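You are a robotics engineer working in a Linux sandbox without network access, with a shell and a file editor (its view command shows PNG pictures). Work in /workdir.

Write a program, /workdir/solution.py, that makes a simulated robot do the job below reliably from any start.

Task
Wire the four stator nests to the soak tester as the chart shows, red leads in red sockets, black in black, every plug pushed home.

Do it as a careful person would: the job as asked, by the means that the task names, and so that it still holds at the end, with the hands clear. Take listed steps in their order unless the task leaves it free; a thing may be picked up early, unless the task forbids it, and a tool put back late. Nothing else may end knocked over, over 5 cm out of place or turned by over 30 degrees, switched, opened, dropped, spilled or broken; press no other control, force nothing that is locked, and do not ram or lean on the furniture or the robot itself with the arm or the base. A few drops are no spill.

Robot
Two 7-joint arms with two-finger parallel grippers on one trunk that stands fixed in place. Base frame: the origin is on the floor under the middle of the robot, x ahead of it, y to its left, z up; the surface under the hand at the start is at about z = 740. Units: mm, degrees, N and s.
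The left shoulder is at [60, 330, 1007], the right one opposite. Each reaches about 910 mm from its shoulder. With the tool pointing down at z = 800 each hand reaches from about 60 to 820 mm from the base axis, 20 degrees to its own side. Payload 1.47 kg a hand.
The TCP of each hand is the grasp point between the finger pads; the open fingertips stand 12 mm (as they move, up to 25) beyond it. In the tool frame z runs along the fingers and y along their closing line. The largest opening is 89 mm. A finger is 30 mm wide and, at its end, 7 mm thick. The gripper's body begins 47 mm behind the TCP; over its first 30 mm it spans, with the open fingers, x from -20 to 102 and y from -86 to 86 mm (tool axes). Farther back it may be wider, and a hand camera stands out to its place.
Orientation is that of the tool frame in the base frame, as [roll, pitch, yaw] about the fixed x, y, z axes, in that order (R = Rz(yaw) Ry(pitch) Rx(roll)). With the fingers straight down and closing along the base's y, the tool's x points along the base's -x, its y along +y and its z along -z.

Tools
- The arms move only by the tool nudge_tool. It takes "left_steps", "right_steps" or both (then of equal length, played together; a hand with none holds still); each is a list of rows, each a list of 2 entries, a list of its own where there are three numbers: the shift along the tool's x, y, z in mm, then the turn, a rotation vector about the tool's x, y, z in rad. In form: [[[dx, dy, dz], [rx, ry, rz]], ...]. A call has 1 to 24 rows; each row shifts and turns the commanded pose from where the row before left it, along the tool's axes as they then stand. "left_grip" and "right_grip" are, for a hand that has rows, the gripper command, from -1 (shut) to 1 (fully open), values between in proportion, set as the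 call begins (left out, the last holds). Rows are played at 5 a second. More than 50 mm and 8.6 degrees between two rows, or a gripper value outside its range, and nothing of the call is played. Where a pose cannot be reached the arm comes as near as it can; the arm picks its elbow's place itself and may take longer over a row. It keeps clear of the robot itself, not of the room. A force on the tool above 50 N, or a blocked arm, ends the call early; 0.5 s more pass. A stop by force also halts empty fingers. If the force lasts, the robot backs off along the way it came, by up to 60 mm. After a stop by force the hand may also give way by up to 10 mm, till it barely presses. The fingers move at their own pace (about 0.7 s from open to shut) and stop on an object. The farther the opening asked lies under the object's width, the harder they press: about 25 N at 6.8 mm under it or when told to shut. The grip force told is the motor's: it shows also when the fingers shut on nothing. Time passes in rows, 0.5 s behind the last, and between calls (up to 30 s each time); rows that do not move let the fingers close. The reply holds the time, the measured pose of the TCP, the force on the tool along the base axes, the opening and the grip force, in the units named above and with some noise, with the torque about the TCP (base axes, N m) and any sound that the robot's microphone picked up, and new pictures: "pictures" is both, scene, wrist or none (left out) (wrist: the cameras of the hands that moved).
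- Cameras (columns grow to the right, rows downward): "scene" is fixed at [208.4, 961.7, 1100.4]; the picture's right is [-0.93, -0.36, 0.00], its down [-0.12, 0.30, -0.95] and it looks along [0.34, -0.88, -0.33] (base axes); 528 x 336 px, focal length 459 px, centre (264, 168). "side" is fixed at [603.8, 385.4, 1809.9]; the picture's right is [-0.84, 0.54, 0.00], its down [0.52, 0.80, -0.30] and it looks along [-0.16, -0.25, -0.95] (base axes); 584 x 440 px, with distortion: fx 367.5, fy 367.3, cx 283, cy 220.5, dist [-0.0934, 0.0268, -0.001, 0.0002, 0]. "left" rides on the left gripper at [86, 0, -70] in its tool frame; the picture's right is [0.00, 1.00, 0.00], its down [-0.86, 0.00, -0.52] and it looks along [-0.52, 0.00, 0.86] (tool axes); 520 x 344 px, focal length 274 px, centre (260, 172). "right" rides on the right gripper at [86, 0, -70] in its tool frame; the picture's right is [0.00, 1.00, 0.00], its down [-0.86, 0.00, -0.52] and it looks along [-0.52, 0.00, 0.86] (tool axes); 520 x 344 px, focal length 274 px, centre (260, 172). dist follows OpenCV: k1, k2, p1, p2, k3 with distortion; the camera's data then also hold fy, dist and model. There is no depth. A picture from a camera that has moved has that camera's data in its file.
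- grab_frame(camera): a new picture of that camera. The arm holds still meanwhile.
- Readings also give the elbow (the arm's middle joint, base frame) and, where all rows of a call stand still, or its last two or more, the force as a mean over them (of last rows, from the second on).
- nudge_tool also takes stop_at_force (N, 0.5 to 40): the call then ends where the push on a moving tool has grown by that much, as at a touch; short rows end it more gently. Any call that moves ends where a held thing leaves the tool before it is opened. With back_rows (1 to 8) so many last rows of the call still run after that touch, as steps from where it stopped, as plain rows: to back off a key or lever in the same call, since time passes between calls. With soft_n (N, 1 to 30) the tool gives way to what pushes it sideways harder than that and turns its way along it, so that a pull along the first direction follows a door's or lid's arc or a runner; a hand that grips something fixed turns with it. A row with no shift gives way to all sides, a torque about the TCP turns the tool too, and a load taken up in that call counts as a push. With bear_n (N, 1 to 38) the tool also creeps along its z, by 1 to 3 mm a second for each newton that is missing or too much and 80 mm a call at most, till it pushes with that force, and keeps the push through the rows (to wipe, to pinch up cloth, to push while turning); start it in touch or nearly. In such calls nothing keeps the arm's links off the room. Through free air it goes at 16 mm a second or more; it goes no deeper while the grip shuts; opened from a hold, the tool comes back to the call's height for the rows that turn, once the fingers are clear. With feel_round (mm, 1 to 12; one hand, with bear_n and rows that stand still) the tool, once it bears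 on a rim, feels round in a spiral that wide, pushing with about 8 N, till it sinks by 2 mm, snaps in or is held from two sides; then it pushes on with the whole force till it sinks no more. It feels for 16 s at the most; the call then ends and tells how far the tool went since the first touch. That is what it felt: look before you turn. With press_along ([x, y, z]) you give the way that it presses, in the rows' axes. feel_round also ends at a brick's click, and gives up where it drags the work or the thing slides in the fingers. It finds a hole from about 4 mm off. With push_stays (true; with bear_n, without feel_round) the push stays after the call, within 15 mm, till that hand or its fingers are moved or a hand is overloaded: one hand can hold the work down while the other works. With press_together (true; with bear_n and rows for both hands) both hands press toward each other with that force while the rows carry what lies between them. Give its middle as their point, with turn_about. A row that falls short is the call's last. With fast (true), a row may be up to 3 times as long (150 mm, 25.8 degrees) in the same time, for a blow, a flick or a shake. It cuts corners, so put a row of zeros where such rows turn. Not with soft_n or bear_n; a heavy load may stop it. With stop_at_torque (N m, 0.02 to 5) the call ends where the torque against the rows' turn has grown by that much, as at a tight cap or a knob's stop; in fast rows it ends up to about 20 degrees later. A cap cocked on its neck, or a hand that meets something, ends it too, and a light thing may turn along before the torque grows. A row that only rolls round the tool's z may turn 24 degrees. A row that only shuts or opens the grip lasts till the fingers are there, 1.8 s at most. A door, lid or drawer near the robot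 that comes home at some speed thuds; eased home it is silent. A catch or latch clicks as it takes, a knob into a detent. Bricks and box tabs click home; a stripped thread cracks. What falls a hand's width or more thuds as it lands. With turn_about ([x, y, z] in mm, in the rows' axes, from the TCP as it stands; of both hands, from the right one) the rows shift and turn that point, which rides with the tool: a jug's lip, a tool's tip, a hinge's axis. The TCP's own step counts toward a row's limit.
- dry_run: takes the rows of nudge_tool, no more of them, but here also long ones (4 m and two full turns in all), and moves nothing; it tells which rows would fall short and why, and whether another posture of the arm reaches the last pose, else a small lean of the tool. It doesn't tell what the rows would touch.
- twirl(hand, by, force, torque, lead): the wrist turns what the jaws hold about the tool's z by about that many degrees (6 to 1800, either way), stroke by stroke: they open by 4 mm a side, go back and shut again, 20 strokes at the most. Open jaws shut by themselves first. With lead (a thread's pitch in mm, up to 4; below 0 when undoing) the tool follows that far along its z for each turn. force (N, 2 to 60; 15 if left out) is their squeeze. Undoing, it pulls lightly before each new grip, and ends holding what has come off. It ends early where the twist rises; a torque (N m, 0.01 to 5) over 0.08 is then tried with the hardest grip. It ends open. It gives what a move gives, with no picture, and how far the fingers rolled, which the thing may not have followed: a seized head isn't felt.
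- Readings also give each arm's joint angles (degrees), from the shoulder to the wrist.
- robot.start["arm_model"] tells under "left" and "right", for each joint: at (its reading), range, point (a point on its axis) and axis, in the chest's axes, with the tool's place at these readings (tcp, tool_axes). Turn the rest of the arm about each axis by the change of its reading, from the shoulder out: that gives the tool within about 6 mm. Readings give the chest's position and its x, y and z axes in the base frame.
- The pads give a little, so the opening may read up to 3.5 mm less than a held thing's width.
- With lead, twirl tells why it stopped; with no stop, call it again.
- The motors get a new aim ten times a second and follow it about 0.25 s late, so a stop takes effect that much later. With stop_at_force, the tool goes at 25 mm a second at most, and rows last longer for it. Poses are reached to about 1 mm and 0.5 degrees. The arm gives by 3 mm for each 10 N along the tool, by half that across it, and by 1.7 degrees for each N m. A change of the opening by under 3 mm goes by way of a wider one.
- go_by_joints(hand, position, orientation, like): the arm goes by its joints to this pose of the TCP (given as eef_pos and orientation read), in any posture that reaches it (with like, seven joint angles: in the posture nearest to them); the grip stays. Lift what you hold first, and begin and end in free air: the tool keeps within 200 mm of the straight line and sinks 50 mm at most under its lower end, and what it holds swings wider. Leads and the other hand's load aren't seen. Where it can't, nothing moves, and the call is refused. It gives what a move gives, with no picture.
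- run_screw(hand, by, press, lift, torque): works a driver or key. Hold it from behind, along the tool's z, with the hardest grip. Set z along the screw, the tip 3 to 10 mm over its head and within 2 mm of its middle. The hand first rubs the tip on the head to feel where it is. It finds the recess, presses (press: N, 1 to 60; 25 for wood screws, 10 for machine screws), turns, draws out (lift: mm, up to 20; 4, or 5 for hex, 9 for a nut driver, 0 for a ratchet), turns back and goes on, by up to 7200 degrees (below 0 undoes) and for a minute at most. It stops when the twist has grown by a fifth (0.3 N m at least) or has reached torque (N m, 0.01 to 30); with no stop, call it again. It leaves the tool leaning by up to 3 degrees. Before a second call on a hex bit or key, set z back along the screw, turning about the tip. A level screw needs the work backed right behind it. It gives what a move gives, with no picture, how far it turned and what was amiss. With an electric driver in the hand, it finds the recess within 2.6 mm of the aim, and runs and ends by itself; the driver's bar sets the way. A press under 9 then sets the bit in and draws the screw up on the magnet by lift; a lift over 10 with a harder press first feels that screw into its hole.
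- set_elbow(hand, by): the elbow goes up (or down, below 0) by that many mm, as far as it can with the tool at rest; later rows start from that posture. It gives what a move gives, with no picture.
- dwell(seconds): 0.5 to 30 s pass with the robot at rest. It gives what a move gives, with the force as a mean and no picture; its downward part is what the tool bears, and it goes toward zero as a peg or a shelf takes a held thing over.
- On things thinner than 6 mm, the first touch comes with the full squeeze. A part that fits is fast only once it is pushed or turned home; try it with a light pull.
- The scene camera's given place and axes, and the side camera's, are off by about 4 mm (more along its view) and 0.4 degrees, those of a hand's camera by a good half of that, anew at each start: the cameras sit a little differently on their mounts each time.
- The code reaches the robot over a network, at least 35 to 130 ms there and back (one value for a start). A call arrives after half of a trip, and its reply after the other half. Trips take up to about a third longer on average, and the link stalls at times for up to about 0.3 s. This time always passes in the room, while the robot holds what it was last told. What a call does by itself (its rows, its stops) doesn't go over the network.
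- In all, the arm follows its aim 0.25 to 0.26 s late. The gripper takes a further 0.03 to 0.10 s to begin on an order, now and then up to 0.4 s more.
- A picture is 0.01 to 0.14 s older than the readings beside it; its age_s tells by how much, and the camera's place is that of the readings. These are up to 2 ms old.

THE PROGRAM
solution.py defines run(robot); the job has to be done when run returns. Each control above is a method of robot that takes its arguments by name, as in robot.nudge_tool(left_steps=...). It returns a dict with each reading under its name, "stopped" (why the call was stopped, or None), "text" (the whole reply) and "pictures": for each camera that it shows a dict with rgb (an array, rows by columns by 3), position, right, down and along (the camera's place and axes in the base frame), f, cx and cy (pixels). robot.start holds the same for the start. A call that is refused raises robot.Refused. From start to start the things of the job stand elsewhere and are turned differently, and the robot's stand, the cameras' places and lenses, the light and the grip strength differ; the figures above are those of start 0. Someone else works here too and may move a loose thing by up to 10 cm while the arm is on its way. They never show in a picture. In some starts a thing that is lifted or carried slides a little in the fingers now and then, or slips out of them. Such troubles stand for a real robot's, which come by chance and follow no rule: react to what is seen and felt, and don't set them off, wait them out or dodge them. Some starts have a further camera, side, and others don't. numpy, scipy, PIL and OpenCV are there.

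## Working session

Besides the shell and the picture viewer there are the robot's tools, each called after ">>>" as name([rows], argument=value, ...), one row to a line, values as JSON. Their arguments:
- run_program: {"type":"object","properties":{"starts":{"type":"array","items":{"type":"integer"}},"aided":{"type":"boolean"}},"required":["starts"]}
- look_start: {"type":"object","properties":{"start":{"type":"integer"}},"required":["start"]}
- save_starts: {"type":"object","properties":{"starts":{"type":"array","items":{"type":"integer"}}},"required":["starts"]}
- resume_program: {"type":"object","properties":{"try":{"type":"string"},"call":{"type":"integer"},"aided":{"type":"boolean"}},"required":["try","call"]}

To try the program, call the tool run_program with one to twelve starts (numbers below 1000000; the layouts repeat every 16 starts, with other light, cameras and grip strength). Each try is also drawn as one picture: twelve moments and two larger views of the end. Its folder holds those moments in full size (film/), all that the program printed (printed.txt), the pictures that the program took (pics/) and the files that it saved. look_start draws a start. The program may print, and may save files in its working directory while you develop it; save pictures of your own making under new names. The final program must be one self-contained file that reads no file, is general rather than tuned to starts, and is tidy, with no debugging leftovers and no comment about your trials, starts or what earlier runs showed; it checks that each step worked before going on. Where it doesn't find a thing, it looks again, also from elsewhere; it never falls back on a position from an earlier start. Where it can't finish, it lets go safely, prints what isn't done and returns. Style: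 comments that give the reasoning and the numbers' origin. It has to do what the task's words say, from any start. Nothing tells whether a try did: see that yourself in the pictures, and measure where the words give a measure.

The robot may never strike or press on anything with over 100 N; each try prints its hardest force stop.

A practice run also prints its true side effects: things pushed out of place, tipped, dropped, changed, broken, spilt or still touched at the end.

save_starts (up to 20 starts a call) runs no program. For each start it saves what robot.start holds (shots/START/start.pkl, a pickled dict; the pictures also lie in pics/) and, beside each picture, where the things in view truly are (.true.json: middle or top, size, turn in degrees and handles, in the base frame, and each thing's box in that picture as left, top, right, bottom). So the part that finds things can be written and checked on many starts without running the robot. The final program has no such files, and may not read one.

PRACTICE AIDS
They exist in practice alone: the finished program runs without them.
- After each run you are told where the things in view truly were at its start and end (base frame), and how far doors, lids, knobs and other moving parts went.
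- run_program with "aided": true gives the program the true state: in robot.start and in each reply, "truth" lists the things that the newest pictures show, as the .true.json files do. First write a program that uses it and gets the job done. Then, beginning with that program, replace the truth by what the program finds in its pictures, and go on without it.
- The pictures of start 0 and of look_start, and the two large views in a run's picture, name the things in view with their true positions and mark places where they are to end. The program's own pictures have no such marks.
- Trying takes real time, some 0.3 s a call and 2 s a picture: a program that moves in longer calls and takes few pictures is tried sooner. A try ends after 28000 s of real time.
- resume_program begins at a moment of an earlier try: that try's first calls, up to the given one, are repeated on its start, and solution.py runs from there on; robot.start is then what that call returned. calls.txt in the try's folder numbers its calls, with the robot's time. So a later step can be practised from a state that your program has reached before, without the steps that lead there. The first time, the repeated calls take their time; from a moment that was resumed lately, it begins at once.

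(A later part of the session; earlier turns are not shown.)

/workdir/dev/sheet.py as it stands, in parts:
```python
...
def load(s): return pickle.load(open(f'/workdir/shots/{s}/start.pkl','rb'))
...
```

```bash
cd /workdir && cat src/b_bench.py src/c_chart.py; cat dev/pp.py dev/vm.py dev/zoom.py dev/build.sh; ls runs | tail -20; df -h . | tail -1
```

```text
# ------------------------------------------------------------ the two boxes

def redness(rgb):
    """0 to 1; by chroma, so that shade and exposure do not matter."""
    r, g, b = np.moveaxis(rgb, -1, 0)
    return np.clip(((r - np.maximum(g, b)) / (r + g + b + 20) + 0.02) / 0.2, 0, 1)


def blueness(rgb):
    r, g, b = np.moveaxis(rgb, -1, 0)
    return (b - r) / (r + g + b + 10)


def socket_lattice(x, y, z, yaw, gap=ROW_GAP, slip=0.0, pitch=PAIR_PITCH, width=PAIR_WIDTH):
    """Sockets [row, column]: row 0 is the tester's, 1 the nests'; columns run
    from the robot's left (1 and A) to its right, red in the even ones."""
    column = np.arange(8)
    along = (1.5 - column // 2) * pitch + (0.5 - column % 2) * width
    return np.array([[x, y, z] + row * gap * heading(yaw) + (along[:, None] + row * slip) * heading(yaw + 90)
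                     for row in (-0.5, 0.5)])


def find_lattice(views):
    """Rough (x, y, yaw) of the sockets' middle from the red discs, or None."""
    grid = Grid([250, -500], [950, 500], 1.0)
    looks = [view.at(grid.points(BENCH_Z + BOX_HEIGHT)) for view in views]
    radius = np.hypot(*(np.indices((31, 31)) - 15))
    middle, surround = radius < 8, (radius > 12) & (radius < 15)
    pattern = middle / middle.sum() - 2 * surround / surround.sum()
    score = np.max([cv2.filter2D(redness(rgb) * seen, -1, pattern) for rgb, seen in looks], axis=0)
    spots = grid.xy[(score > 0.45) & (score == ndimage.maximum_filter(score, 15))]
    best = (6.5, None)   # seven of the eight red sockets rule out a shift by one pair
    for spot, yaw in itertools.product(spots, np.arange(-20.0, 20.1, 1.0)):
        model = socket_lattice(0, 0, 0, yaw)[:, ::2, :2].reshape(-1, 2)
        for anchor in model:
            off = np.linalg.norm((model - anchor + spot)[:, None] - spots, axis=2).min(1)
            votes = (off < 9).sum() - np.minimum(off, 9).sum() / 200
            if votes > best[0]:
                best = (votes, (*(spot - anchor), yaw))
    return best[1]


def socket_pixel(view, guess, search):
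    """Pixel of the socket's middle, from its white ring, or None if that is not whole."""
    grid = Grid.around(guess, 12 + search, 1 / 3)
    rgb, seen = view.at(grid.points(guess[2]))
    radius = np.hypot(*(np.indices((73, 73)) - 36)) / 3
    pattern = np.where(radius < SOCKET_RADIUS - 1, -1.0, radius < SOCKET_RADIUS + 0.5).astype(np.float32)
    _, match, _, (j, i) = cv2.minMaxLoc(cv2.matchTemplate(rgb[..., 1].copy(), pattern, cv2.TM_CCOEFF_NORMED))
    if match < 0.3:
        return None
    middle = np.append(grid.xy[i + 36, j + 36], guess[2])
    spokes = np.array([heading(a) for a in np.arange(0, 360, 7.5)])
    radii = SOCKET_RADIUS + np.arange(-2.5, 2.5, 0.1)
    terms = np.c_[spokes[:, :2], np.ones(48), spokes[:, 0] * spokes[:, 1], spokes[:, 0] ** 2 - 0.5]
    for _ in range(2):   # fit an ellipse to the steepest rise of green on each spoke
        rgb, seen = view.at(middle + spokes[:, None] * radii[:, None])
        rise = ndimage.gaussian_filter1d(rgb[..., 1], 4, axis=1, order=1, mode="nearest")
        weight = np.maximum(rise - 0.5 * rise.max(1, keepdims=True), 0)
        if not seen.all() or (weight.sum(1) <= 0).any():
            return None
        edge = weight @ radii / weight.sum(1)
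        fit = np.linalg.lstsq(terms, edge, rcond=None)[0]
        middle[:2] += fit[:2]
    return view.project(middle) if np.std(edge - terms @ fit) < 0.25 else None


def adjust(hands, views, lattice):
    """Fit the lattice and both cameras' mounts to the sockets in all views."""
    usual = np.array([ROW_GAP, 0.0, PAIR_PITCH, PAIR_WIDTH])
    for search in (9, 4):
        sockets = socket_lattice(*lattice).reshape(-1, 3)
        seen = []
        for number, view in views:
            found = {i: socket_pixel(view, s, search) for i, s in enumerate(sockets)}
            found = {i: pixel for i, pixel in found.items() if pixel is not None}
            if len(found) >= 2:
                seen.append((number, view, list(found), np.array(list(found.values()))))
        if any(sum(s[0] == number for s in seen) < 3 for number in range(len(hands))):
            raise Trouble("the sockets are seen in too few pictures")

        def residuals(x):
            model, errors = socket_lattice(*x[:8]).reshape(-1, 3), x[8:].reshape(-1, 6)
            misses = [(view.project(model[which], errors[number]) - pixels).ravel()
                      for number, view, which, pixels in seen]
            # Weak priors: the mounts are off by about 2.5 mm and 0.3 degrees.
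            priors = [(errors / np.repeat([5.0, 0.01], 3)).ravel(), (x[4:8] - usual) / 5]
            return np.concatenate(misses + priors)

        first = np.concatenate([lattice] + [hand.camera_error for hand in hands])
        fit = least_squares(residuals, first, loss="soft_l1", f_scale=0.7, x_scale="jac")
        lattice = fit.x[:8]
        for hand, error in zip(hands, fit.x[8:].reshape(-1, 6)):
            hand.camera_error[:] = error
    if np.median(np.abs(fit.fun)) > 0.8:
        raise Trouble("the pictures of the sockets do not agree")
    return lattice


class Bench:
    """The two boxes, with axes along them: ahead from the tester to the nests, and left."""

    def __init__(self, lattice):
        self.sockets = socket_lattice(*lattice)
        self.middle = np.array(lattice[:3])
        self.top, self.floor = lattice[2], lattice[2] - BOX_HEIGHT
        self.ahead, self.left = heading(lattice[3]), heading(lattice[3] + 90)
        self.row = lattice[4] / 2                        # from the middle to either row
        self.end = 1.5 * lattice[6] + lattice[7] / 2     # ... and to the outer sockets

    def point(self, ahead, left, height=0.0):
        """A place given from the sockets' middle, its height from the bench."""
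        return self.middle + ahead * self.ahead + left * self.left + (height - BOX_HEIGHT) * UP

    def local(self, points):
        d = np.asarray(points)[..., :2] - self.middle[:2]
        return d @ self.ahead[:2], d @ self.left[:2]

    def heights(self, points):
        """Of the boxes, their bolt lugs and the stators over the bench, as measured in pictures."""
        ahead, left = self.local(points)
        tester, nests, out = ahead + self.row, ahead - self.row, np.abs(left) - self.end
        lugs = (out < 47) & ((np.abs(tester + 20) < 14) | (np.abs(nests - 61) < 14))
        boxes = (out < 25) & (((tester > -67) & (tester < 27)) | ((nests > -20) & (nests < 143)))
        stators = (out < 25) & (np.hypot(nests - 86, left % PAIR_PITCH - PAIR_PITCH / 2) < 47)
        return np.select([stators, boxes, lugs], [BOX_HEIGHT + 52, BOX_HEIGHT, 9.0], 0.0)


# ---------------------------------------------------------------- the chart

def read_chart(view):
    """The tester's port (0 to 3) for each of the nests A to D, or None.
    The chart joins an upper row of red dots, A to D, to a lower one, 1 to 4, by red lines."""
    red = redness(view.rgb).astype(np.float32)
    thick = cv2.morphologyEx((red > 0.5).astype(np.uint8) * view.clear, cv2.MORPH_OPEN, disc(2))
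    _, _, boxes, middles = cv2.connectedComponentsWithStats(thick)
    green = view.rgb[..., 1].astype(np.uint8)
    paper = cv2.medianBlur(green, 25) > 0.6 * np.percentile(green, 90)
    dots = np.array([m for (_, _, w, h, _), m in zip(boxes[1:], middles[1:])
                     if max(w, h) < 20 and paper[int(m[1]), int(m[0])]])
    if len(dots) != 8:
        return None
    rays = np.array([view.ray(dot) for dot in dots])
    order = np.argsort(-rays[:, 2] / rays[:, 0])
    nests, ports = (dots[row[np.argsort(-rays[row, 1] / rays[row, 0])]] for row in (order[:4], order[4:]))
    # A line is some 2 px wide and paler than a dot; black lines cross it here and there.
    tint = cv2.dilate(red - np.median(red), disc(1))
    share = np.linspace(0.1, 0.9, 60)[:, None]
    drawn = np.array([[np.mean(ndimage.map_coordinates(tint, (a + share * (b - a)).T[::-1], order=1) > 0.15)
                       for b in ports] for a in nests])
    rows, columns = linear_sum_assignment(-drawn)
    chosen = drawn[rows, columns]
    drawn[rows, columns] = 0
    return columns.tolist() if chosen.min() > max(0.6, drawn.max() + 0.15) else None
import sys,re
# compact print of a run's printed.txt; optional call range
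run=sys.argv[1]; a,b=(int(sys.argv[2]),int(sys.argv[3])) if len(sys.argv)>3 else (0,99999)
out=''
for l in open(f'/workdir/runs/{run}/printed.txt'):
    l=l.rstrip().replace('np.float64','').replace('.0,',',').replace('.0]',']').replace('): it sank and bears again, or is held fro','').replace('the commanded pose is now the measured one','')
    m=re.match(r'\[(\d+) (\d+)\] (\S+)(.*)',l)
    if not m:
        if not l.startswith(' '): out+='\n'+l[:160]
        continue
    n,t,k,r=m.groups()
    if not a<=int(n)<=b: continue
    if k=='close':
        v=[float(x) for x in re.findall(r'-?[\d.]+',r)]
        if abs(v[0])+abs(v[1])>5 or abs(v[3])>6 or v[4]<0.7: out+=' close'+r
    elif k=='touch':
        if abs(float(r))>1.5: out+=' touch'+r
    elif k=='slip': out+=' s'+r.split()[0]+('/'+r.split()[2] if abs(float(r.split()[2])-12.3)>0.6 else '')
    elif k in('TAKE','FETCH','TROUBLE','PULL','!!'): out+=f'\n{n} {k}'+r.replace(' skew 0','').replace(' clutter 0.0 ',' ').replace('clutter','cl')[:150]
    elif k=='loose':
        if r.count('((')+r.count(', (')>1 or '[]' in r: out+=f'\n{n} loose'+r
    elif k=='SPREAD': out+=' SP'+r.split('top')[0]
    elif k=='CARRY': out+=' >'+r[:-2]
    elif k=='feel': out+=f' f{n}'+r.replace('True','ok').rstrip()
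    else: out+=f' {k}'+r
print(out)
import sys,glob,pickle,cv2,numpy as np; sys.path.insert(0,'/workdir/dev')
from mont import mont
# vm.py run cols scale n1 n2 ... (nearest saved view at or before n; a:b ranges; 'end')
run,cols,sc=sys.argv[1],int(sys.argv[2]),float(sys.argv[3]); fs=sorted(glob.glob(f'/workdir/runs/{run}/v0*.pkl')+glob.glob(f'/workdir/runs/{run}/v1*.pkl')); ns=[int(f[-8:-4]) for f in fs]; ims=[]
for a in sys.argv[4:]:
    if a=='end': ims.append(cv2.imread(f'/workdir/runs/{run}/end.png')); continue
    sel=[n for n in ns if int(a.split(':')[0])<=n<=int(a.split(':')[1])] if ':' in a else [max(n for n in ns if n<=int(a))]
    for n in sel:
        i=pickle.load(open(fs[ns.index(n)],'rb'))['rgb'][...,::-1].copy(); cv2.putText(i,str(n),(3,16),0,0.6,(0,255,255),2); ims.append(i)
mont(ims,cols,'/workdir/out/m.png',sc)
exec(open('/workdir/dev/off.py').read())
run=sys.argv[1]; ims=[]
for a in sys.argv[2:]:
    r,n=(a.split('/') if '/' in a else (run,a))
    n=max(k for k in vns(r) if k<=int(n)); v=lv(r,n); im=bgr(255*(v.rgb/255)**0.6)[130:330,205:315]; im=cv2.resize(im,None,fx=2,fy=2,interpolation=cv2.INTER_CUBIC)
    g=Grasp(Plug(0,[0,0,6.],0)); 
    for d in(0,14,42,52):
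        q=v.project(v.tcp+v.tool@(g.hold.tip-d*g.hold.axis)); y=int((q[1]-130+.25)*2); x=int((q[0]-205+.25)*2); cv2.line(im,(x-45,y),(x-25,y),(0,255,255),1); cv2.line(im,(x+25,y),(x+45,y),(0,255,255),1)
    cv2.putText(im,str(n),(3,16),0,0.6,(0,255,255),2); ims.append(im)
mont(ims,7,'/workdir/out/m.png',1)
#!/bin/sh
cd /workdir && cat src/*.py dev/dbg.py > solution.py && python3 -c "import ast;ast.parse(open('solution.py').read())"
003_start0
004_start0
005_start0
006_start0
007_start0
007_start1
007_start10
007_start14
007_start7
007_start9
008_start1
008_start14
008_start7
008_start9
009_start7
009_start9
010_start0
011_start7
012_start7
012_start9
/dev/vda        252G  2.2G   80G   3% /
```

View /workdir/start0/pics/000_side.png

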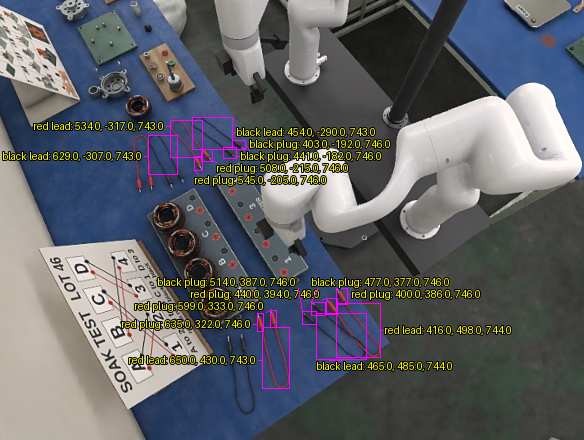

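```bash
cd /workdir && python3 dev/pp.py 012_start7 | cut -c1-200 | head -120
```

```text
the chart says A to 2, B to 4, C to 1, D to 3
62 TAKE [608, 279] -118 cl 0.0 s-1.5 SP [713, 406] 70  > red A psi -180.0 f79 [-0.1, -0.1, -15.3] ok  : it sank and bears again, or is held from
90 TAKE [702, 434] 74 cl 0.0 s-1.25 > red 2 psi 150.0 f112 [-0.4, 0.2, -15.3] ok  : it sank and bears again, or is held from
124 TAKE [534, 265] -87 cl 0.0 s-1.25 SP [553, 370] 80  > black 1 psi -180.0 f146 [0.2, 0.1, -15.4] ok  : it sank and bears again, or is held from
158 FETCH [555, 323] 105 20 0 to [561, 343] 75.0 s3.75 s4.25 s3.25 s-0.25 > black C psi -160.0 f201 [-0.4, -1, -15.4] ok  : it sank and bears again, or is held from
212 TAKE [445, 247] -59 cl 0.0 s-0.25 SP [591, 382] 70  > red 1 psi -170.0 f232 [-0.1, 0.3, -15.7] ok  : it sank and bears again, or is held from
244 FETCH [560, 334] 115 20 0 to [561, 363] 75.0 s6.0 s1.0 > red C psi -170.0 f273 [-0.3, -0.5, -16.2] ok  : it sank and bears again, or is held from
284 TAKE [751, 217] -93 skew 15 cl 0.01 s-1.25
292 TROUBLE the lead cannot be lifted
310 FETCH [761, 216] -84 40 15 to [741, 223] -90.0 s1.5 SP [568, 370] 100  > black A psi 170.0 f341 [-0.1, -0.1, -15.3] ok  : it sank and bears again, or is held from
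353 FETCH [600, 329] 122 20 0 to [621, 363] 90.0 s-4.5 s-4.25 s-1.5 > black 2 psi 170.0 f388 [-0.3, -0.6, -15.7] ok  : it sank and bears again, or is held from
421 TAKE [766, -256] 56 cl 0.0 s0.25 SP [704, -391] -70  > red D psi -170.0 f442 [-0.3, 0, -16.8] ok
453 TAKE [760, -406] -61 skew 15 cl 0.01 touch 4.7 touch 20.2
467 TROUBLE a finger comes down on something
486 FETCH [764, -405] -66 20 0 to [701, -399] -60.0 s1.0 > red 3 psi -150.0 f514 [-0.1, 0.3, -15.4] ok
526 TAKE [497, -294] 75 cl 0.0 s-0.75 SP [553, -427] -80  > red 4 psi 170.0 f542 [-0.7, 0.1, -16] ok
553 TAKE [560, -378] -114 skew 15 cl 0.02 close [0.5, -1, 0] 8 0.95 s1.0 > red B psi 170.0 f574 [-0.5, 0.9, -15.5] ok
586 TAKE [418, -323] 79 cl 0.0 s0.75 SP [549, -450] -80  > black 4 psi 170.0 f605 [-0, -0.1, -16.3] ok
616 TAKE [576, -426] -67 cl 0.0 s-1.0 > black B psi 170.0 f633 [-0.2, 0.3, -15.5] ok
645 TAKE [630, -321] 108 cl 0.19 touch 7.0 s3.25 s-0.5 SP [713, -462] -70  > black D psi 160.0 f676 [0.6, -1.6, -17] False f678 [-1.8, -2.3, -16.8] False
681 TROUBLE the plug does not snap home touch 3.0
710 TAKE [684, -429] -6 cl 0.0 s-1.5
720 TROUBLE the lead cannot be lifted
744 TAKE [667, -436] -53 cl 0.0 s-2.25 s-0.5
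757 TROUBLE the lead cannot be lifted
784 FETCH [674, -436] -41 20 0 to [661, -439] -45.0 s-0.5
805 TROUBLE the lead cannot be lifted
830 TAKE [646, -437] -72 cl 0.0
838 TROUBLE the right hand does not get to its place
857 FETCH [645, -437] -73 20 0 to [641, -439] -75.0 s0.0
877 TROUBLE the lead cannot be lifted
not done: black D to black 3
TRUTH  r0 -- r0 b0 r0 b0 -- -- | r0 b0 r0 -- -- -- r0 b0 |
real 2213 s, cpu 75
```

```bash
cd /workdir && python3 dev/pp.py 012_start9 | cut -c1-220 | head -90; python3 - <<'E'
import pickle,numpy as np
s=pickle.load(open('/workdir/shots/0/start.pkl','rb'))
for k,v in s['arm_model']['left'].items(): print(k,np.round(v,2).tolist())
print(s['arm_model']['right']['range'], np.round(s['arm_model']['right']['axis'],2).tolist())
E
```

```text
the chart says A to 2, B to 4, C to 1, D to 3
64 TAKE [641, 339] -59 cl 0.0 s0.0 SP [654, 435] 70  > black A psi 160.0 f85 [0.1, -0.1, -15.7] ok  : it sank and bears again, or is held from
97 TAKE [667, 473] 74 cl 0.0 s-2.25 s-0.25 > black 2 psi 150.0 f122 [0.9, 0.1, -14.8] ok  : it sank and bears again, or is held from
134 TAKE [574, 333] -66 cl 0.0 s1.0 SP [663, 506] 70  > red A psi 160.0 f155 [0.1, -0.1, -16.2] ok  : it sank and bears again, or is held from
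167 TAKE [655, 464] 86 skew -15 cl 0.01
172 TROUBLE the left hand was stopped: stopped in row 2 (left hand): the arm was blocked (forearm on something outside); 
191 FETCH [655, 464] 86 20 0 to [650, 463] 75.0 s1.25 > red 2 psi 150.0 f221 [0.8, -0.1, -15.7] ok  : it sank and bears again, or is held from
233 TAKE [510, 387] -88 cl 0.0 s-3.5 s0.75 SP [454, 475] 90  > black 1 psi -180.0 f256 [0.4, -0.3, -16.9] ok  : it sank and bears again, or is held from
268 TAKE [478, 430] 111 cl 0.0 touch 14.2 touch 15.2
290 TROUBLE a finger comes down on something
309 FETCH [478, 430] 111 20 0 to [470, 443] 90.0 s0.75 > black C psi -170.0 f342 [0.3, -0.5, -16.2] ok  : it sank and bears again, or is held from
353 TAKE [421, 362] -79 cl 0.0 s-1.25 SP [541, 483] 70  > red 1 psi -170.0 f377 [0.5, 1, -16] ok  : it sank and bears again, or is held from
388 TAKE [517, 438] 111 cl 0.0 s1.5 > red C psi -170.0 f406 [0.5, 0.2, -19] ok  : it sank and bears again, or is held from
440 TAKE [675, -210] 76 cl 0.0 s1.0 SP [654, -291] -70  > red D psi -150.0 f463 [-0.1, 0.5, -16.6] ok
474 loose [] of 2
474 TROUBLE the lead's other plug is not seen within reach
489 PULL OUT
503 !! heard: pop SP [654, -291] -70  > red D psi -180.0 f518 [0, 0.6, -15.4] ok sweep
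529 loose [] of 2
529 TROUBLE the lead's other plug is not seen within reach
545 PULL OUT
560 !! heard: pop SP [654, -291] -70  > red D psi -150.0 f578 [-0.5, -0.2, -15] ok sweep
591 FETCH [615, -229] -53 20 0 to [630, -260] -45.0 touch 12.5 touch 12.1
605 TROUBLE a finger comes down on something
625 FETCH [615, -229] -53 20 0 to [630, -260] -45.0 touch 12.2 touch 12.3
642 TROUBLE a finger comes down on something
662 FETCH [615, -229] -53 20 0 to [630, -260] -45.0 touch 12.4 touch 12.3
678 TROUBLE a finger comes down on something
696 PULL OUT
704 !! heard: pop SP [654, -291] -70  > red D psi -180.0 f722 [-0.2, 0.7, -15] ok sweep
735 FETCH [604, -215] -54 40 0 to [630, -260] -45.0 touch 3.2
742 TROUBLE the fingers do not close well on the plug (0.0 mm)
759 PULL OUT
768 !! heard: pop SP [663, -315] -70  > red D psi 150.0
785 TROUBLE the plug has slipped out of the fingers
803 TAKE [593, -232] 107 cl 0.0 s-0.75 SP [663, -363] -70  > black D psi -150.0 f821 [1, 0.5, -14.1] ok
834 FETCH [651, -310] -96 20 0 to [650, -320] -75.0 s2.25 s1.5 > black 3 psi -150.0 f868 [0.5, 0.3, -14.9] ok
871 !! right hand out of reach, approached as far as the arm can: row 3 (row 3: joint 1, 7 at its end (1 is at the shoulder); short by 33.0 mm and 1.0 degre
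872 TROUBLE the right hand fell short of its aim
874 !! right hand out of reach, approached as far as the arm can: row 1 (row 1: joint 1, 7 at its end (1 is at the shoulder); short by 29.0 mm and 0.0 degre
875 TROUBLE again the right hand fell short of its aim
877 !! right hand out of reach, approached as far as the arm can: row 1 (row 1: joint 1, 7 at its end (1 is at the shoulder); short by 30.0 mm and 0.0 degre
TRUTH  r0 -- -- -- r0 b0 -- -- | r0 b0 r0 -- -- -- -- -- |
real 2063 s, cpu 70
Traceback (most recent call last):
<run_path>.Trouble: the right hand fell short of its aim

During handling of the above exception, another exception occurred:

Traceback (most recent call last):
<run_path>.Trouble: the right hand fell short of its aim

During handling of the above exception, another exception occurred:

Traceback (most recent call last):
<run_path>.Trouble: the right hand fell short of its aim
at [37.53, -7.37, -18.22, 120.52, -2.5, 66.5, -159.57]
range [[-175.0, 175.0], [-116.0, 118.0], [-175.0, 175.0], [-3.0, 181.0], [-175.0, 175.0], [-95.0, 178.0], [-175.0, 175.0]]
point [[60.0, 330.0, 0.0], [60.0, 330.0, 0.0], [30.2, 352.9, 290.6], [79.4, 335.8, 297.0], [403.8, 218.4, 231.4], [403.8, 218.4, 231.4], [475.0, 191.9, 134.4]]
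axis [[0.0, 0.0, -1.0], [0.61, 0.79, 0.0], [0.1, -0.08, -0.99], [0.33, 0.94, -0.04], [-0.86, 0.32, 0.4], [0.35, 0.94, -0.0], [0.0, 0.0, 1.0]]Traceback (most recent call last):
  File "<stdin>", line 3, in <module>
    return _wrapfunc(a, 'round', decimals=decimals, out=out)
    return _wrapit(obj, method, *args, **kwds)
    result = getattr(arr, method)(*args, **kwds)
numpy._core._exceptions._UFuncOutputCastingError: Cannot cast ufunc 'multiply' output from dtype('float64') to dtype('bool') with casting rule 'same_kind'
```

```bash
cd /workdir && awk '$1>=706 && $1<=724' runs/012_start7/log.txt | cut -c1-330
```

```text
706 961.0 nudge r n=2 [561.8, -365.8, 980.7] [179.9, -30.9, 90.1] F[-0.1, 0.7, -0.2] w28.3 J[-1, 12, -17, 103, 34, 79, -119] 
707 dry ok
708 962.6 nudge r n=5 [560.5, -496.7, 954.7] [179.9, -31.0, 90.1] F[1.3, -0.1, 0.7] w28.3 J[-11, 25, -24, 90, 35, 88, -132] 
710 dry ok
711 968.2 nudge r n=16 [621.3, -421.9, 800.8] [-179.5, -59.8, -6.3] F[-0.6, 0.9, -0.2] w28.3 J[13, 25, -22, 129, 169, 33, -163] 
713 969.6 nudge r n=3 [668.8, -428.3, 781.2] [-179.9, -60.0, -4.4] F[0.5, 0.2, -0.6] w28.3 J[18, 36, -28, 119, 164, 33, -154] 
714 970.5 nudge r n=2 [667.0, -428.9, 779.7] [-179.9, -60.0, -3.9] F[0.4, 0.6, 0.4] w28.3 J[18, 36, -27, 119, 164, 34, -153] 
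715 971.5 nudge r n=2 [667.5, -428.6, 780.6] [179.6, -60.3, -4.0] F[0.2, 0.3, -0.2] w28.3 J[18, 36, -28, 119, 165, 34, -154] 
716 973.7 nudge r n=8 [667.9, -428.5, 765.5] [179.7, -60.3, -4.0] F[0.5, -0.5, 0.5] w27.9 J[18, 38, -28, 118, 166, 36, -154] stopped in row 8 (right hand): the force on the tool changed by as much as was asked; the commanded pose now lies on the row's line, as far along as the tool got
717 974.5 nudge r n=1 [667.9, -428.2, 766.4] [179.6, -60.3, -3.9] F[0.2, -0.1, 0.7] w28.4 J[18, 38, -28, 119, 166, 36, -154] 
718 975.7 nudge r n=1 [668.0, -428.2, 766.4] [179.6, -60.2, -3.9] F[-1.4, -0.3, -0.2] w12.4 J[18, 38, -28, 119, 166, 36, -154] 
720 976.7 nudge r n=2 [667.4, -429.4, 795.7] [179.6, -60.3, -3.9] F[0.6, -0.6, 0.5] w12.4 J[19, 34, -29, 119, 164, 32, -153] 
721 dry ok
722 984.0 nudge r n=21 [656.2, -420.0, 895.8] [-179.9, -60.5, -75.2] F[-0.1, 0.8, 0.1] w12.4 J[70, 87, -85, 106, 36, 44, 64] 
723 985.5 nudge r n=4 [656.3, -420.4, 781.0] [179.5, -60.0, -74.3] F[0.6, -0.3, -0.1] w12.4 J[68, 95, -76, 103, 42, 39, 71] 
724 988.2 nudge r n=8 [656.8, -419.9, 766.2] [-180.0, -60.2, -74.7] F[-0.3, 0.6, 1.0] w12.4 J[67, 97, -75, 103, 42, 38, 72] stopped in row 8 (right hand): the force on the tool changed by as much as was asked; the commanded pose now lies on the row's line, as far along as the tool got
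```

```bash
cd /workdir && ls runs/012_start9 | grep -v '^[sv][0-9]' ; sed -n 168,174p runs/012_start9/calls.txt | cut -c1-300; awk '$1>=160 && $1<=200' runs/012_start9/log.txt | cut -c1-250
```

```text
calls.txt
end.png
film
film.png
log.txt
pics
printed.txt
solution.py
168 216.2 s nudge_tool
169 216.9 s nudge_tool
170 216.9 s grab_frame
171 218.5 s nudge_tool
172 219.6 s nudge_tool
173 220.4 s nudge_tool
174 221.9 s nudge_tool
160 205.3 go_by l n=0 [510.4, 410.6, 955.8] [179.9, -31.2, -89.8] F[0.0, 0.5, -0.5] w28.3 J[9, 9, -35, 112, 33, 78, -128] 
161 206.3 nudge l n=2 [510.7, 409.7, 955.2] [-180.0, -30.9, -90.1] F[0.2, 0.3, 0.0] w28.3 J[9, 8, -34, 112, 33, 78, -128] 
163 207.3 nudge l n=2 [510.1, 410.5, 979.4] [-180.0, -30.8, -90.1] F[1.0, 0.6, -0.4] w28.3 J[9, 7, -34, 110, 32, 81, -126] 
164 dry ok
165 208.9 nudge l n=5 [511.8, 540.2, 955.8] [179.8, -31.3, -90.1] F[-0.2, 1.0, -0.7] w28.3 J[-7, 24, -37, 93, 36, 92, -141] 
167 dry ok
168 216.2 nudge l n=24 [634.3, 404.5, 800.3] [179.1, -60.0, 72.2] F[0.4, 0.7, 0.8] w31.0 J[42, 79, -54, 66, 170, -50, -78] 
169 216.9 nudge l n=1 [634.5, 405.4, 800.7] [179.1, -60.0, 72.1] F[1.0, 0.1, -0.4] w31.0 J[43, 79, -54, 67, 170, -50, -78] 
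171 218.5 nudge l n=4 [655.4, 445.9, 789.2] [178.4, -60.2, 72.2] F[-1.3, 0.0, -1.1] w31.0 J[34, 78, -45, 62, 158, -49, -72] 
172 219.6 nudge l n=2 [655.2, 444.8, 789.6] [178.0, -60.2, 72.7] F[-0.4, -0.2, -0.3] w31.0 J[34, 78, -45, 62, 157, -49, -72] stopped in row 2 (left hand): the arm was blocked (forearm on something outside); the commanded pose is now the measured one
173 220.4 nudge l n=1 [655.8, 443.8, 789.9] [178.4, -60.3, 72.2] F[0.6, -0.7, -0.8] w28.5 J[34, 78, -44, 62, 157, -49, -72] 
174 221.9 nudge l n=4 [645.9, 423.7, 860.0] [178.6, -60.1, 72.0] F[0.2, 0.0, -0.5] w28.5 J[36, 66, -40, 69, 149, -53, -72] 
175 223.3 nudge l n=4 [646.0, 425.8, 981.1] [178.6, -60.1, 72.0] F[0.1, 0.6, 0.2] w28.5 J[34, 54, -40, 65, 148, -61, -83] 
176 dry ok
177 227.1 go_by l n=0 [372.8, 449.0, 965.0] [-180.0, -30.9, -110.0] F[-0.6, -0.2, 0.7] w28.5 J[14, -9, -46, 124, 13, 86, -144] 
178 228.0 nudge l n=2 [373.7, 447.7, 965.9] [179.9, -31.4, -110.1] F[-0.2, 0.5, -0.4] w28.5 J[14, -8, -46, 124, 14, 87, -144] 
180 dry ok
181 230.4 nudge l n=8 [630.0, 451.1, 968.1] [-179.8, -31.0, -70.1] F[-0.3, -0.5, -0.2] w28.5 J[10, 28, -43, 90, 50, 81, -115] 
183 dry ok
184 232.1 nudge l n=5 [508.7, 407.7, 953.8] [179.9, -31.1, -89.6] F[0.5, 0.2, 0.0] w28.5 J[17, 9, -43, 113, 34, 78, -128] 
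186 233.2 nudge l n=2 [508.8, 408.4, 980.9] [179.9, -31.0, -89.6] F[-1.3, -1.1, -0.1] w28.5 J[17, 7, -43, 110, 33, 81, -126] 
187 dry ok
188 234.8 nudge l n=5 [510.6, 540.7, 954.5] [179.8, -31.1, -90.0] F[-0.2, 0.2, 0.0] w28.5 J[0, 27, -46, 93, 39, 94, -143] 
190 dry ok
191 dry ok
192 243.1 nudge l n=24 [653.2, 411.8, 803.5] [179.9, -20.0, 86.3] F[-0.2, 0.0, 0.3] w28.5 J[50, 65, -69, 96, 47, 57, 58] 
193 243.8 nudge l n=1 [652.9, 411.8, 803.6] [179.9, -19.9, 86.2] F[0.4, 0.1, -0.5] w28.5 J[50, 65, -69, 96, 47, 57, 58] 
195 245.2 nudge l n=3 [654.4, 458.4, 783.3] [179.9, -19.9, 86.2] F[0.1, 0.1, 0.5] w28.5 J[44, 66, -66, 95, 48, 53, 54] 
196 246.1 nudge l n=2 [656.4, 458.1, 783.2] [179.9, -20.0, 86.7] F[-0.6, 0.2, 0.9] w28.5 J[44, 66, -66, 95, 48, 54, 54] 
197 247.1 nudge l n=2 [655.3, 458.1, 784.4] [179.9, -19.9, 86.2] F[-1.0, 0.2, -0.4] w28.5 J[44, 66, -67, 95, 48, 53, 54] 
198 248.0 nudge l n=2 [655.7, 458.6, 783.2] [-179.8, -20.1, 86.5] F[0.5, -0.2, 0.3] w28.5 J[43, 66, -66, 94, 48, 54, 54] 
199 250.1 nudge l n=8 [655.1, 459.1, 768.8] [-179.8, -20.0, 86.5] F[0.3, 1.4, 0.0] w28.5 J[43, 67, -65, 94, 49, 52, 54] stopped in row 8 (left hand): the force on the tool changed by as much as was asked; the commanded pose now lies on the row's line
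200 250.9 nudge l n=1 [655.2, 458.9, 769.7] [-179.8, -20.1, 86.5] F[0.2, 0.4, -0.7] w28.5 J[43, 67, -65, 94, 49, 52, 54] 
```

```bash
cd /workdir && awk '$1>=850 && $1<=880' runs/012_start9/log.txt | cut -c1-250;  awk '$1>=280 && $1<=300' runs/012_start7/log.txt | cut -c1-200
```

```text
850 1105.7 nudge r n=10 [645.1, -301.7, 766.7] [179.9, -60.1, -75.0] F[-0.4, 0.3, 0.4] w17.1 J[55, 59, -43, 97, -31, 51, 123] 
851 1106.8 nudge r n=1 [645.1, -301.8, 766.7] [179.9, -60.1, -75.0] F[0.6, 1.2, -0.5] w12.4 J[55, 59, -43, 97, -31, 51, 123] 
853 1107.8 nudge r n=1 [645.1, -301.8, 766.6] [179.9, -60.1, -75.0] F[-0.1, -0.3, 0.0] w17.1 J[55, 59, -43, 97, -31, 51, 123] 
854 1108.8 nudge r n=2 [645.5, -304.4, 766.6] [179.9, -60.1, -75.0] F[0.6, 0.1, 0.3] w17.1 J[54, 59, -43, 97, -31, 50, 123] 
855 1109.7 nudge r n=1 [645.5, -304.4, 766.2] [179.9, -60.1, -75.0] F[-0.7, 0.7, -1.6] w12.0 J[54, 59, -43, 97, -31, 50, 123] 
857 1110.8 nudge r n=2 [647.5, -304.3, 798.0] [-180.0, -60.1, -75.0] F[0.6, -1.1, 0.1] w12.0 J[56, 55, -44, 98, -32, 52, 121] 
858 dry ok
859 1116.4 nudge r n=24 [593.1, -192.4, 954.8] [179.8, -1.0, 33.5] F[-0.3, -0.5, -0.5] w12.0 J[27, 16, -14, 100, 4, 64, -22] 
860 1121.8 nudge r n=24 [550.3, -116.6, 1012.1] [179.2, 27.9, -163.9] F[1.4, -0.8, -0.4] w12.5 J[28, -7, -3, 127, -6, 32, -168] 
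861 1124.9 nudge r n=12 [432.1, -11.3, 865.6] [179.8, 29.8, -150.2] F[0.2, 0.6, -1.1] w12.5 J[77, 2, -40, 146, -34, 4, -139] 
863 1126.1 nudge r n=3 [435.4, -11.9, 819.3] [-179.8, 30.1, -149.9] F[0.1, 0.1, -0.2] w12.5 J[76, 13, -40, 146, -32, -7, -138] 
864 1127.1 nudge r n=2 [437.1, -11.0, 819.8] [179.8, 29.8, -150.1] F[-0.4, 0.5, 0.3] w12.5 J[72, 13, -36, 145, -31, -6, -139] 
865 1128.0 nudge r n=2 [436.1, -13.0, 819.7] [179.8, 29.8, -150.1] F[-0.7, -0.3, -0.3] w12.5 J[73, 13, -37, 146, -32, -6, -139] 
866 1129.0 nudge r n=2 [435.6, -11.1, 820.4] [-179.7, 30.1, -149.9] F[-0.9, 0.4, -0.1] w12.5 J[76, 13, -40, 146, -32, -7, -138] 
867 1129.9 nudge r n=2 [435.5, -11.0, 820.4] [-179.7, 30.1, -149.9] F[0.4, 0.7, 0.1] w12.5 J[76, 13, -40, 146, -32, -7, -138] 
868 1134.2 nudge r n=3 [436.3, -11.3, 803.1] [-179.6, 32.7, -149.8] F[1.2, 0.5, -0.4] w12.5 J[83, 20, -46, 147, -29, -15, -138] heard: snap | stopped in row 3 (right hand): it sank and bears again, or is held from two sides; the commanded pose is now
869 1135.2 nudge r n=1 [436.3, -11.4, 803.0] [-179.6, 32.7, -149.8] F[0.2, 0.0, 0.2] w28.2 J[83, 20, -46, 147, -29, -15, -138] 
870 1136.7 nudge r n=4 [424.8, -18.4, 883.3] [-179.7, 32.7, -149.8] F[0.4, 0.2, 0.1] w28.2 J[163, 5, -126, 149, -32, 2, -140] 
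871 1138.0 nudge r n=4 [426.6, -14.7, 947.5] [-179.0, 32.5, -149.8] F[-0.4, 0.5, -0.6] w28.2 J[176, 17, -133, 146, 11, 14, -174] right hand out of reach, approached as far as the arm can: row 3 (row 3: joint 1, 7 at its end (1 is at the shoulder); sh
872 1138.7 go_by r n=0 [426.4, -14.4, 947.7] [-178.9, 32.5, -149.8] F[-0.3, 0.0, 0.1] w28.2 J[176, 17, -133, 146, 11, 14, -174] 
873 1139.5 nudge r n=1 [426.4, -14.4, 947.6] [-178.9, 32.5, -149.8] F[0.1, 1.1, 0.2] w28.2 J[176, 17, -133, 146, 11, 14, -174] 
874 1140.2 nudge r n=4 [425.8, -14.1, 955.9] [-178.5, 32.6, -150.0] F[-1.4, -0.1, 0.5] w28.2 J[176, 18, -132, 146, 13, 16, -175] right hand out of reach, approached as far as the arm can: row 1 (row 1: joint 1, 7 at its end (1 is at the shoulder); sh
875 1141.0 go_by r n=0 [425.6, -14.0, 955.8] [-178.6, 32.6, -150.0] F[0.4, 0.1, -0.1] w28.2 J[176, 18, -132, 146, 13, 16, -175] 
876 1141.7 nudge r n=1 [425.6, -14.0, 955.7] [-178.6, 32.5, -150.0] F[-0.3, 0.5, 0.1] w28.2 J[176, 18, -132, 146, 13, 16, -175] 
877 1142.5 nudge r n=4 [424.3, -13.7, 964.6] [-178.2, 32.9, -150.3] F[-0.5, 0.3, -1.0] w28.2 J[176, 20, -132, 145, 14, 17, -175] right hand out of reach, approached as far as the arm can: row 1 (row 1: joint 1, 7 at its end (1 is at the shoulder); sh
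878 1143.2 go_by r n=0 [424.3, -13.6, 964.5] [-178.2, 32.9, -150.2] F[0.7, 0.3, 0.3] w28.2 J[176, 20, -132, 145, 14, 17, -175] 
879 dry ok
880 1144.2 nudge l n=2 [380.1, 399.9, 1060.2] [-179.8, 0.0, -135.1] F[-0.1, -0.3, -0.5] w28.3 J[30, -36, -31, 128, -18, 84, -129] 
280 366.5 nudge l n=2 [561.5, 310.8, 980.1] [-179.8, -31.1, -89.8] F[0.2, -0.3, 0.4] w28.0 J[44, 17, -62, 106, 45, 81, -122] 
281 dry ok
282 368.1 nudge l n=5 [560.9, 439.7, 954.6] [179.5, -31.1, -89.9] F[0.6, 0.6, -0.3] w28.0 J[21, 30, -58, 96, 49, 92, -137] 
284 dry ok
285 372.3 nudge l n=9 [738.5, 278.1, 801.9] [-179.9, -60.2, -78.8] F[-0.2, 0.0, -0.5] w32.1 J[6, 63, -32, 70, 90, 88, -128] 
287 373.7 nudge l n=3 [747.0, 234.9, 780.1] [-179.9, -60.1, -78.8] F[-0.2, 0.2, -0.3] w32.1 J[9, 65, -29, 68, 91, 83, -127] 
288 376.0 nudge l n=8 [747.7, 235.8, 765.5] [-179.9, -60.1, -79.3] F[0.8, 0.3, -0.1] w32.1 J[8, 68, -29, 66, 91, 83, -128] stopped in row 8 (left hand): the force on the tool changed by as much as was
289 376.9 nudge l n=1 [747.8, 235.9, 766.3] [-179.8, -60.1, -79.3] F[-0.4, 0.3, 0.9] w32.1 J[8, 67, -29, 66, 91, 83, -128] 
290 377.9 nudge l n=1 [747.8, 235.9, 766.2] [-179.8, -60.1, -79.3] F[-1.1, 0.2, -0.1] w12.2 J[8, 67, -29, 66, 91, 83, -128] 
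292 378.9 nudge l n=2 [748.2, 236.3, 797.3] [-179.8, -60.1, -79.4] F[-0.5, 0.9, -0.1] w12.2 J[8, 64, -29, 68, 90, 84, -126] 
293 381.2 nudge l n=1 [748.1, 236.3, 796.8] [-179.8, -60.1, -79.3] F[0.6, -0.4, 0.1] w28.1 J[8, 64, -29, 68, 90, 84, -126] 
294 382.6 nudge l n=4 [743.6, 257.8, 868.1] [-179.8, -60.1, -79.3] F[0.2, -0.4, -0.2] w28.1 J[7, 56, -30, 71, 86, 87, -123] 
295 383.9 nudge l n=4 [744.2, 257.9, 980.3] [-179.8, -60.1, -79.3] F[0.0, -0.3, 0.5] w28.1 J[8, 48, -34, 68, 83, 92, -113] 
296 dry ok
297 386.6 nudge l n=10 [423.5, 347.3, 964.2] [-179.9, -31.1, -110.0] F[0.7, -0.1, -0.1] w28.1 J[34, -10, -50, 126, 18, 79, -130] 
299 dry ok
300 388.9 nudge l n=8 [676.8, 346.6, 966.8] [179.8, -31.1, -70.3] F[0.1, -0.4, 0.6] w28.1 J[23, 33, -47, 86, 56, 78, -107] 
```

```bash
cd /workdir && awk '$1>=514 && $1<=580' runs/012_start7/log.txt | grep -v dry | awk '{t=$2; printf "%s dt=%.1f ", $1, t-p; p=t; $1="";$2=""; print}' | sed 's/F\[[^]]*\]//' | cut -c1-130
```

```text
514 dt=666.3   nudge r n=3 [486.8, -63.0, 802.2] [180.0, 31.6, -150.5]  w12.5 J[-37, 34, 63, 134, -104, 22, -98] heard: snap | sto
515 dt=1.0   nudge r n=1 [486.6, -63.0, 802.1] [180.0, 31.6, -150.5]  w27.8 J[-37, 34, 63, 134, -104, 22, -98]
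516 dt=1.4   nudge r n=4 [475.5, -70.4, 883.7] [180.0, 31.6, -150.5]  w27.8 J[-62, 21, 88, 141, -73, 17, -122]
517 dt=1.3   nudge r n=4 [475.7, -70.4, 980.0] [180.0, 31.6, -150.5]  w27.8 J[-78, 35, 114, 138, -61, 38, -134]
519 dt=3.6   go_by r n=0 [560.7, -365.8, 955.6] [179.8, -31.0, 90.0]  w27.8 J[8, 14, -27, 105, 37, 77, -123]
520 dt=1.0   nudge r n=2 [561.4, -367.0, 955.2] [-179.8, -31.4, 89.8]  w27.8 J[7, 15, -27, 105, 37, 78, -123]
522 dt=1.0   nudge r n=2 [560.9, -367.2, 980.3] [-179.8, -31.3, 89.8]  w27.8 J[7, 13, -27, 102, 36, 80, -121]
524 dt=1.7   nudge r n=5 [560.6, -496.4, 955.2] [179.9, -30.9, 90.1]  w27.8 J[-7, 26, -30, 89, 37, 89, -134]
527 dt=4.4   nudge r n=7 [485.6, -335.5, 815.8] [-179.7, -59.8, 75.1]  w27.8 J[-5, 23, -23, 130, 70, 76, -153]
529 dt=1.6   nudge r n=3 [492.8, -310.6, 780.4] [-179.8, -60.4, 75.1]  w27.8 J[-4, 28, -20, 130, 76, 74, -156]
530 dt=2.3   nudge r n=8 [493.0, -310.5, 765.3] [-179.8, -60.4, 75.1]  w27.8 J[-4, 31, -19, 129, 77, 73, -158] stopped in row 8 (r
531 dt=0.7   nudge r n=1 [493.1, -310.4, 766.3] [-179.8, -60.4, 75.0]  w27.8 J[-4, 30, -19, 129, 77, 73, -158]
532 dt=1.0   nudge r n=1 [493.0, -310.4, 766.3] [-179.7, -60.4, 75.0]  w12.4 J[-4, 30, -19, 129, 77, 73, -158]
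534 dt=1.2   nudge r n=2 [493.1, -310.4, 797.0] [-179.8, -60.4, 75.0]  w12.4 J[-4, 25, -20, 130, 75, 74, -154]
536 dt=3.0   nudge r n=11 [484.3, -266.7, 1169.3] [-179.6, -60.2, 99.9]  w12.4 J[-2, 3, -19, 96, 54, 112, -115]
537 dt=3.2   nudge r n=13 [545.9, -382.0, 1169.8] [179.9, -59.8, 99.8]  w12.4 J[-16, 27, -21, 64, 60, 128, -117]
539 dt=4.7   nudge r n=19 [483.4, -146.2, 864.8] [179.9, 29.9, 170.3]  w12.4 J[24, -2, 1, 145, -55, 20, -96]
541 dt=1.3   nudge r n=3 [484.7, -147.7, 818.0] [179.7, 29.3, 169.5]  w12.4 J[23, 6, 0, 143, -70, 16, -81]
542 dt=4.3   nudge r n=3 [483.6, -147.4, 799.9] [179.9, 32.4, 169.2]  w12.4 J[25, 10, -1, 141, -85, 17, -65] heard: snap | stopped
543 dt=1.3   nudge r n=1 [483.6, -147.4, 799.8] [179.9, 32.4, 169.2]  w28.2 J[25, 10, -1, 141, -85, 17, -65]
544 dt=1.4   nudge r n=4 [470.8, -144.2, 880.7] [179.9, 32.4, 169.2]  w28.2 J[26, -6, 1, 147, -58, 23, -91]
545 dt=1.3   nudge r n=4 [470.8, -146.0, 980.4] [179.9, 32.4, 169.2]  w28.2 J[31, -19, -1, 143, -37, 36, -112]
547 dt=3.9   nudge r n=16 [560.6, -366.1, 955.3] [-180.0, -31.0, 89.9]  w28.2 J[7, 14, -26, 105, 36, 77, -123]
549 dt=1.0   nudge r n=2 [560.7, -365.4, 979.6] [-180.0, -31.0, 89.9]  w28.2 J[7, 13, -26, 103, 35, 79, -120]
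551 dt=1.7   nudge r n=5 [561.5, -497.0, 954.9] [179.9, -31.1, 90.0]  w28.2 J[-5, 26, -32, 89, 38, 90, -134]
554 dt=7.1   nudge r n=24 [568.2, -329.3, 990.0] [179.4, -57.8, -83.3]  w32.0 J[-93, -73, 86, 110, 17, 64, 75]
555 dt=2.2   nudge r n=8 [568.5, -314.8, 800.0] [-179.9, -60.0, -98.7]  w32.0 J[-105, -88, 103, 95, 27, 74, 96]
557 dt=1.5   nudge r n=3 [560.5, -360.1, 781.4] [179.7, -59.8, -91.1]  w32.0 J[-101, -88, 106, 108, 30, 59, 90]
558 dt=0.9   nudge r n=2 [561.1, -360.9, 780.1] [179.7, -59.8, -91.1]  w32.0 J[-101, -89, 106, 108, 30, 58, 90]
559 dt=2.2   nudge r n=8 [561.0, -361.2, 765.5] [179.8, -59.9, -91.2]  w32.0 J[-102, -90, 107, 107, 31, 58, 91] stopped in row 8 (
560 dt=0.8   nudge r n=1 [561.2, -361.2, 766.4] [179.8, -59.8, -91.2]  w32.0 J[-102, -90, 107, 107, 31, 58, 91]
561 dt=1.0   nudge r n=1 [561.1, -361.2, 766.4] [179.8, -59.8, -91.2]  w12.3 J[-102, -90, 107, 107, 31, 58, 91]
563 dt=1.0   nudge r n=2 [560.2, -360.6, 795.9] [179.8, -59.8, -91.1]  w12.3 J[-100, -88, 104, 109, 29, 59, 89]
565 dt=5.7   nudge r n=24 [518.4, -231.3, 962.7] [179.4, 2.5, 24.8]  w11.9 J[-88, -14, 96, 115, 14, 67, -23]
566 dt=5.5   nudge r n=24 [535.9, -61.1, 972.7] [-179.9, 30.3, 170.1]  w11.9 J[-41, 10, 79, 121, -46, 45, -103]
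567 dt=2.2   nudge r n=8 [598.5, 46.9, 864.6] [-179.9, 30.2, 169.9]  w11.9 J[1, 44, 52, 95, -74, 58, -86]
569 dt=1.2   nudge r n=3 [597.2, 49.1, 819.1] [-179.9, 30.2, 169.9]  w11.9 J[4, 48, 48, 95, -78, 55, -82]
570 dt=1.0   nudge r n=2 [597.1, 47.6, 820.2] [-179.9, 30.2, 169.9]  w11.9 J[4, 47, 48, 96, -78, 55, -82]
571 dt=1.0   nudge r n=2 [597.1, 47.6, 820.0] [-179.9, 30.2, 170.4]  w11.9 J[4, 47, 48, 96, -78, 54, -83]
572 dt=0.9   nudge r n=2 [596.8, 49.0, 818.7] [-179.9, 30.2, 169.9]  w11.9 J[4, 47, 48, 95, -78, 55, -82]
573 dt=1.0   nudge r n=2 [597.4, 48.2, 819.9] [-179.9, 30.2, 169.9]  w11.9 J[4, 47, 48, 95, -78, 55, -82]
574 dt=4.1   nudge r n=3 [596.4, 49.2, 802.0] [-179.7, 32.9, 169.0]  w11.9 J[6, 48, 45, 96, -82, 54, -77] heard: snap | stopped in
575 dt=0.9   nudge r n=1 [596.0, 49.5, 802.2] [-179.7, 32.9, 169.0]  w27.9 J[6, 48, 45, 96, -82, 54, -77]
576 dt=1.4   nudge r n=4 [583.0, 52.0, 882.7] [-179.7, 32.9, 169.0]  w27.9 J[4, 39, 50, 98, -72, 58, -83]
577 dt=1.4   nudge r n=4 [582.5, 51.7, 979.8] [-179.7, 32.9, 169.0]  w27.9 J[0, 33, 56, 93, -64, 65, -92]
579 dt=2.8   go_by r n=0 [560.5, -367.2, 956.0] [-180.0, -31.3, 90.0]  w27.9 J[8, 14, -28, 105, 37, 77, -123]
580 dt=1.1   nudge r n=2 [561.5, -366.2, 954.8] [-179.9, -31.2, 90.0]  w27.9 J[8, 15, -28, 105, 37, 77, -123]
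```

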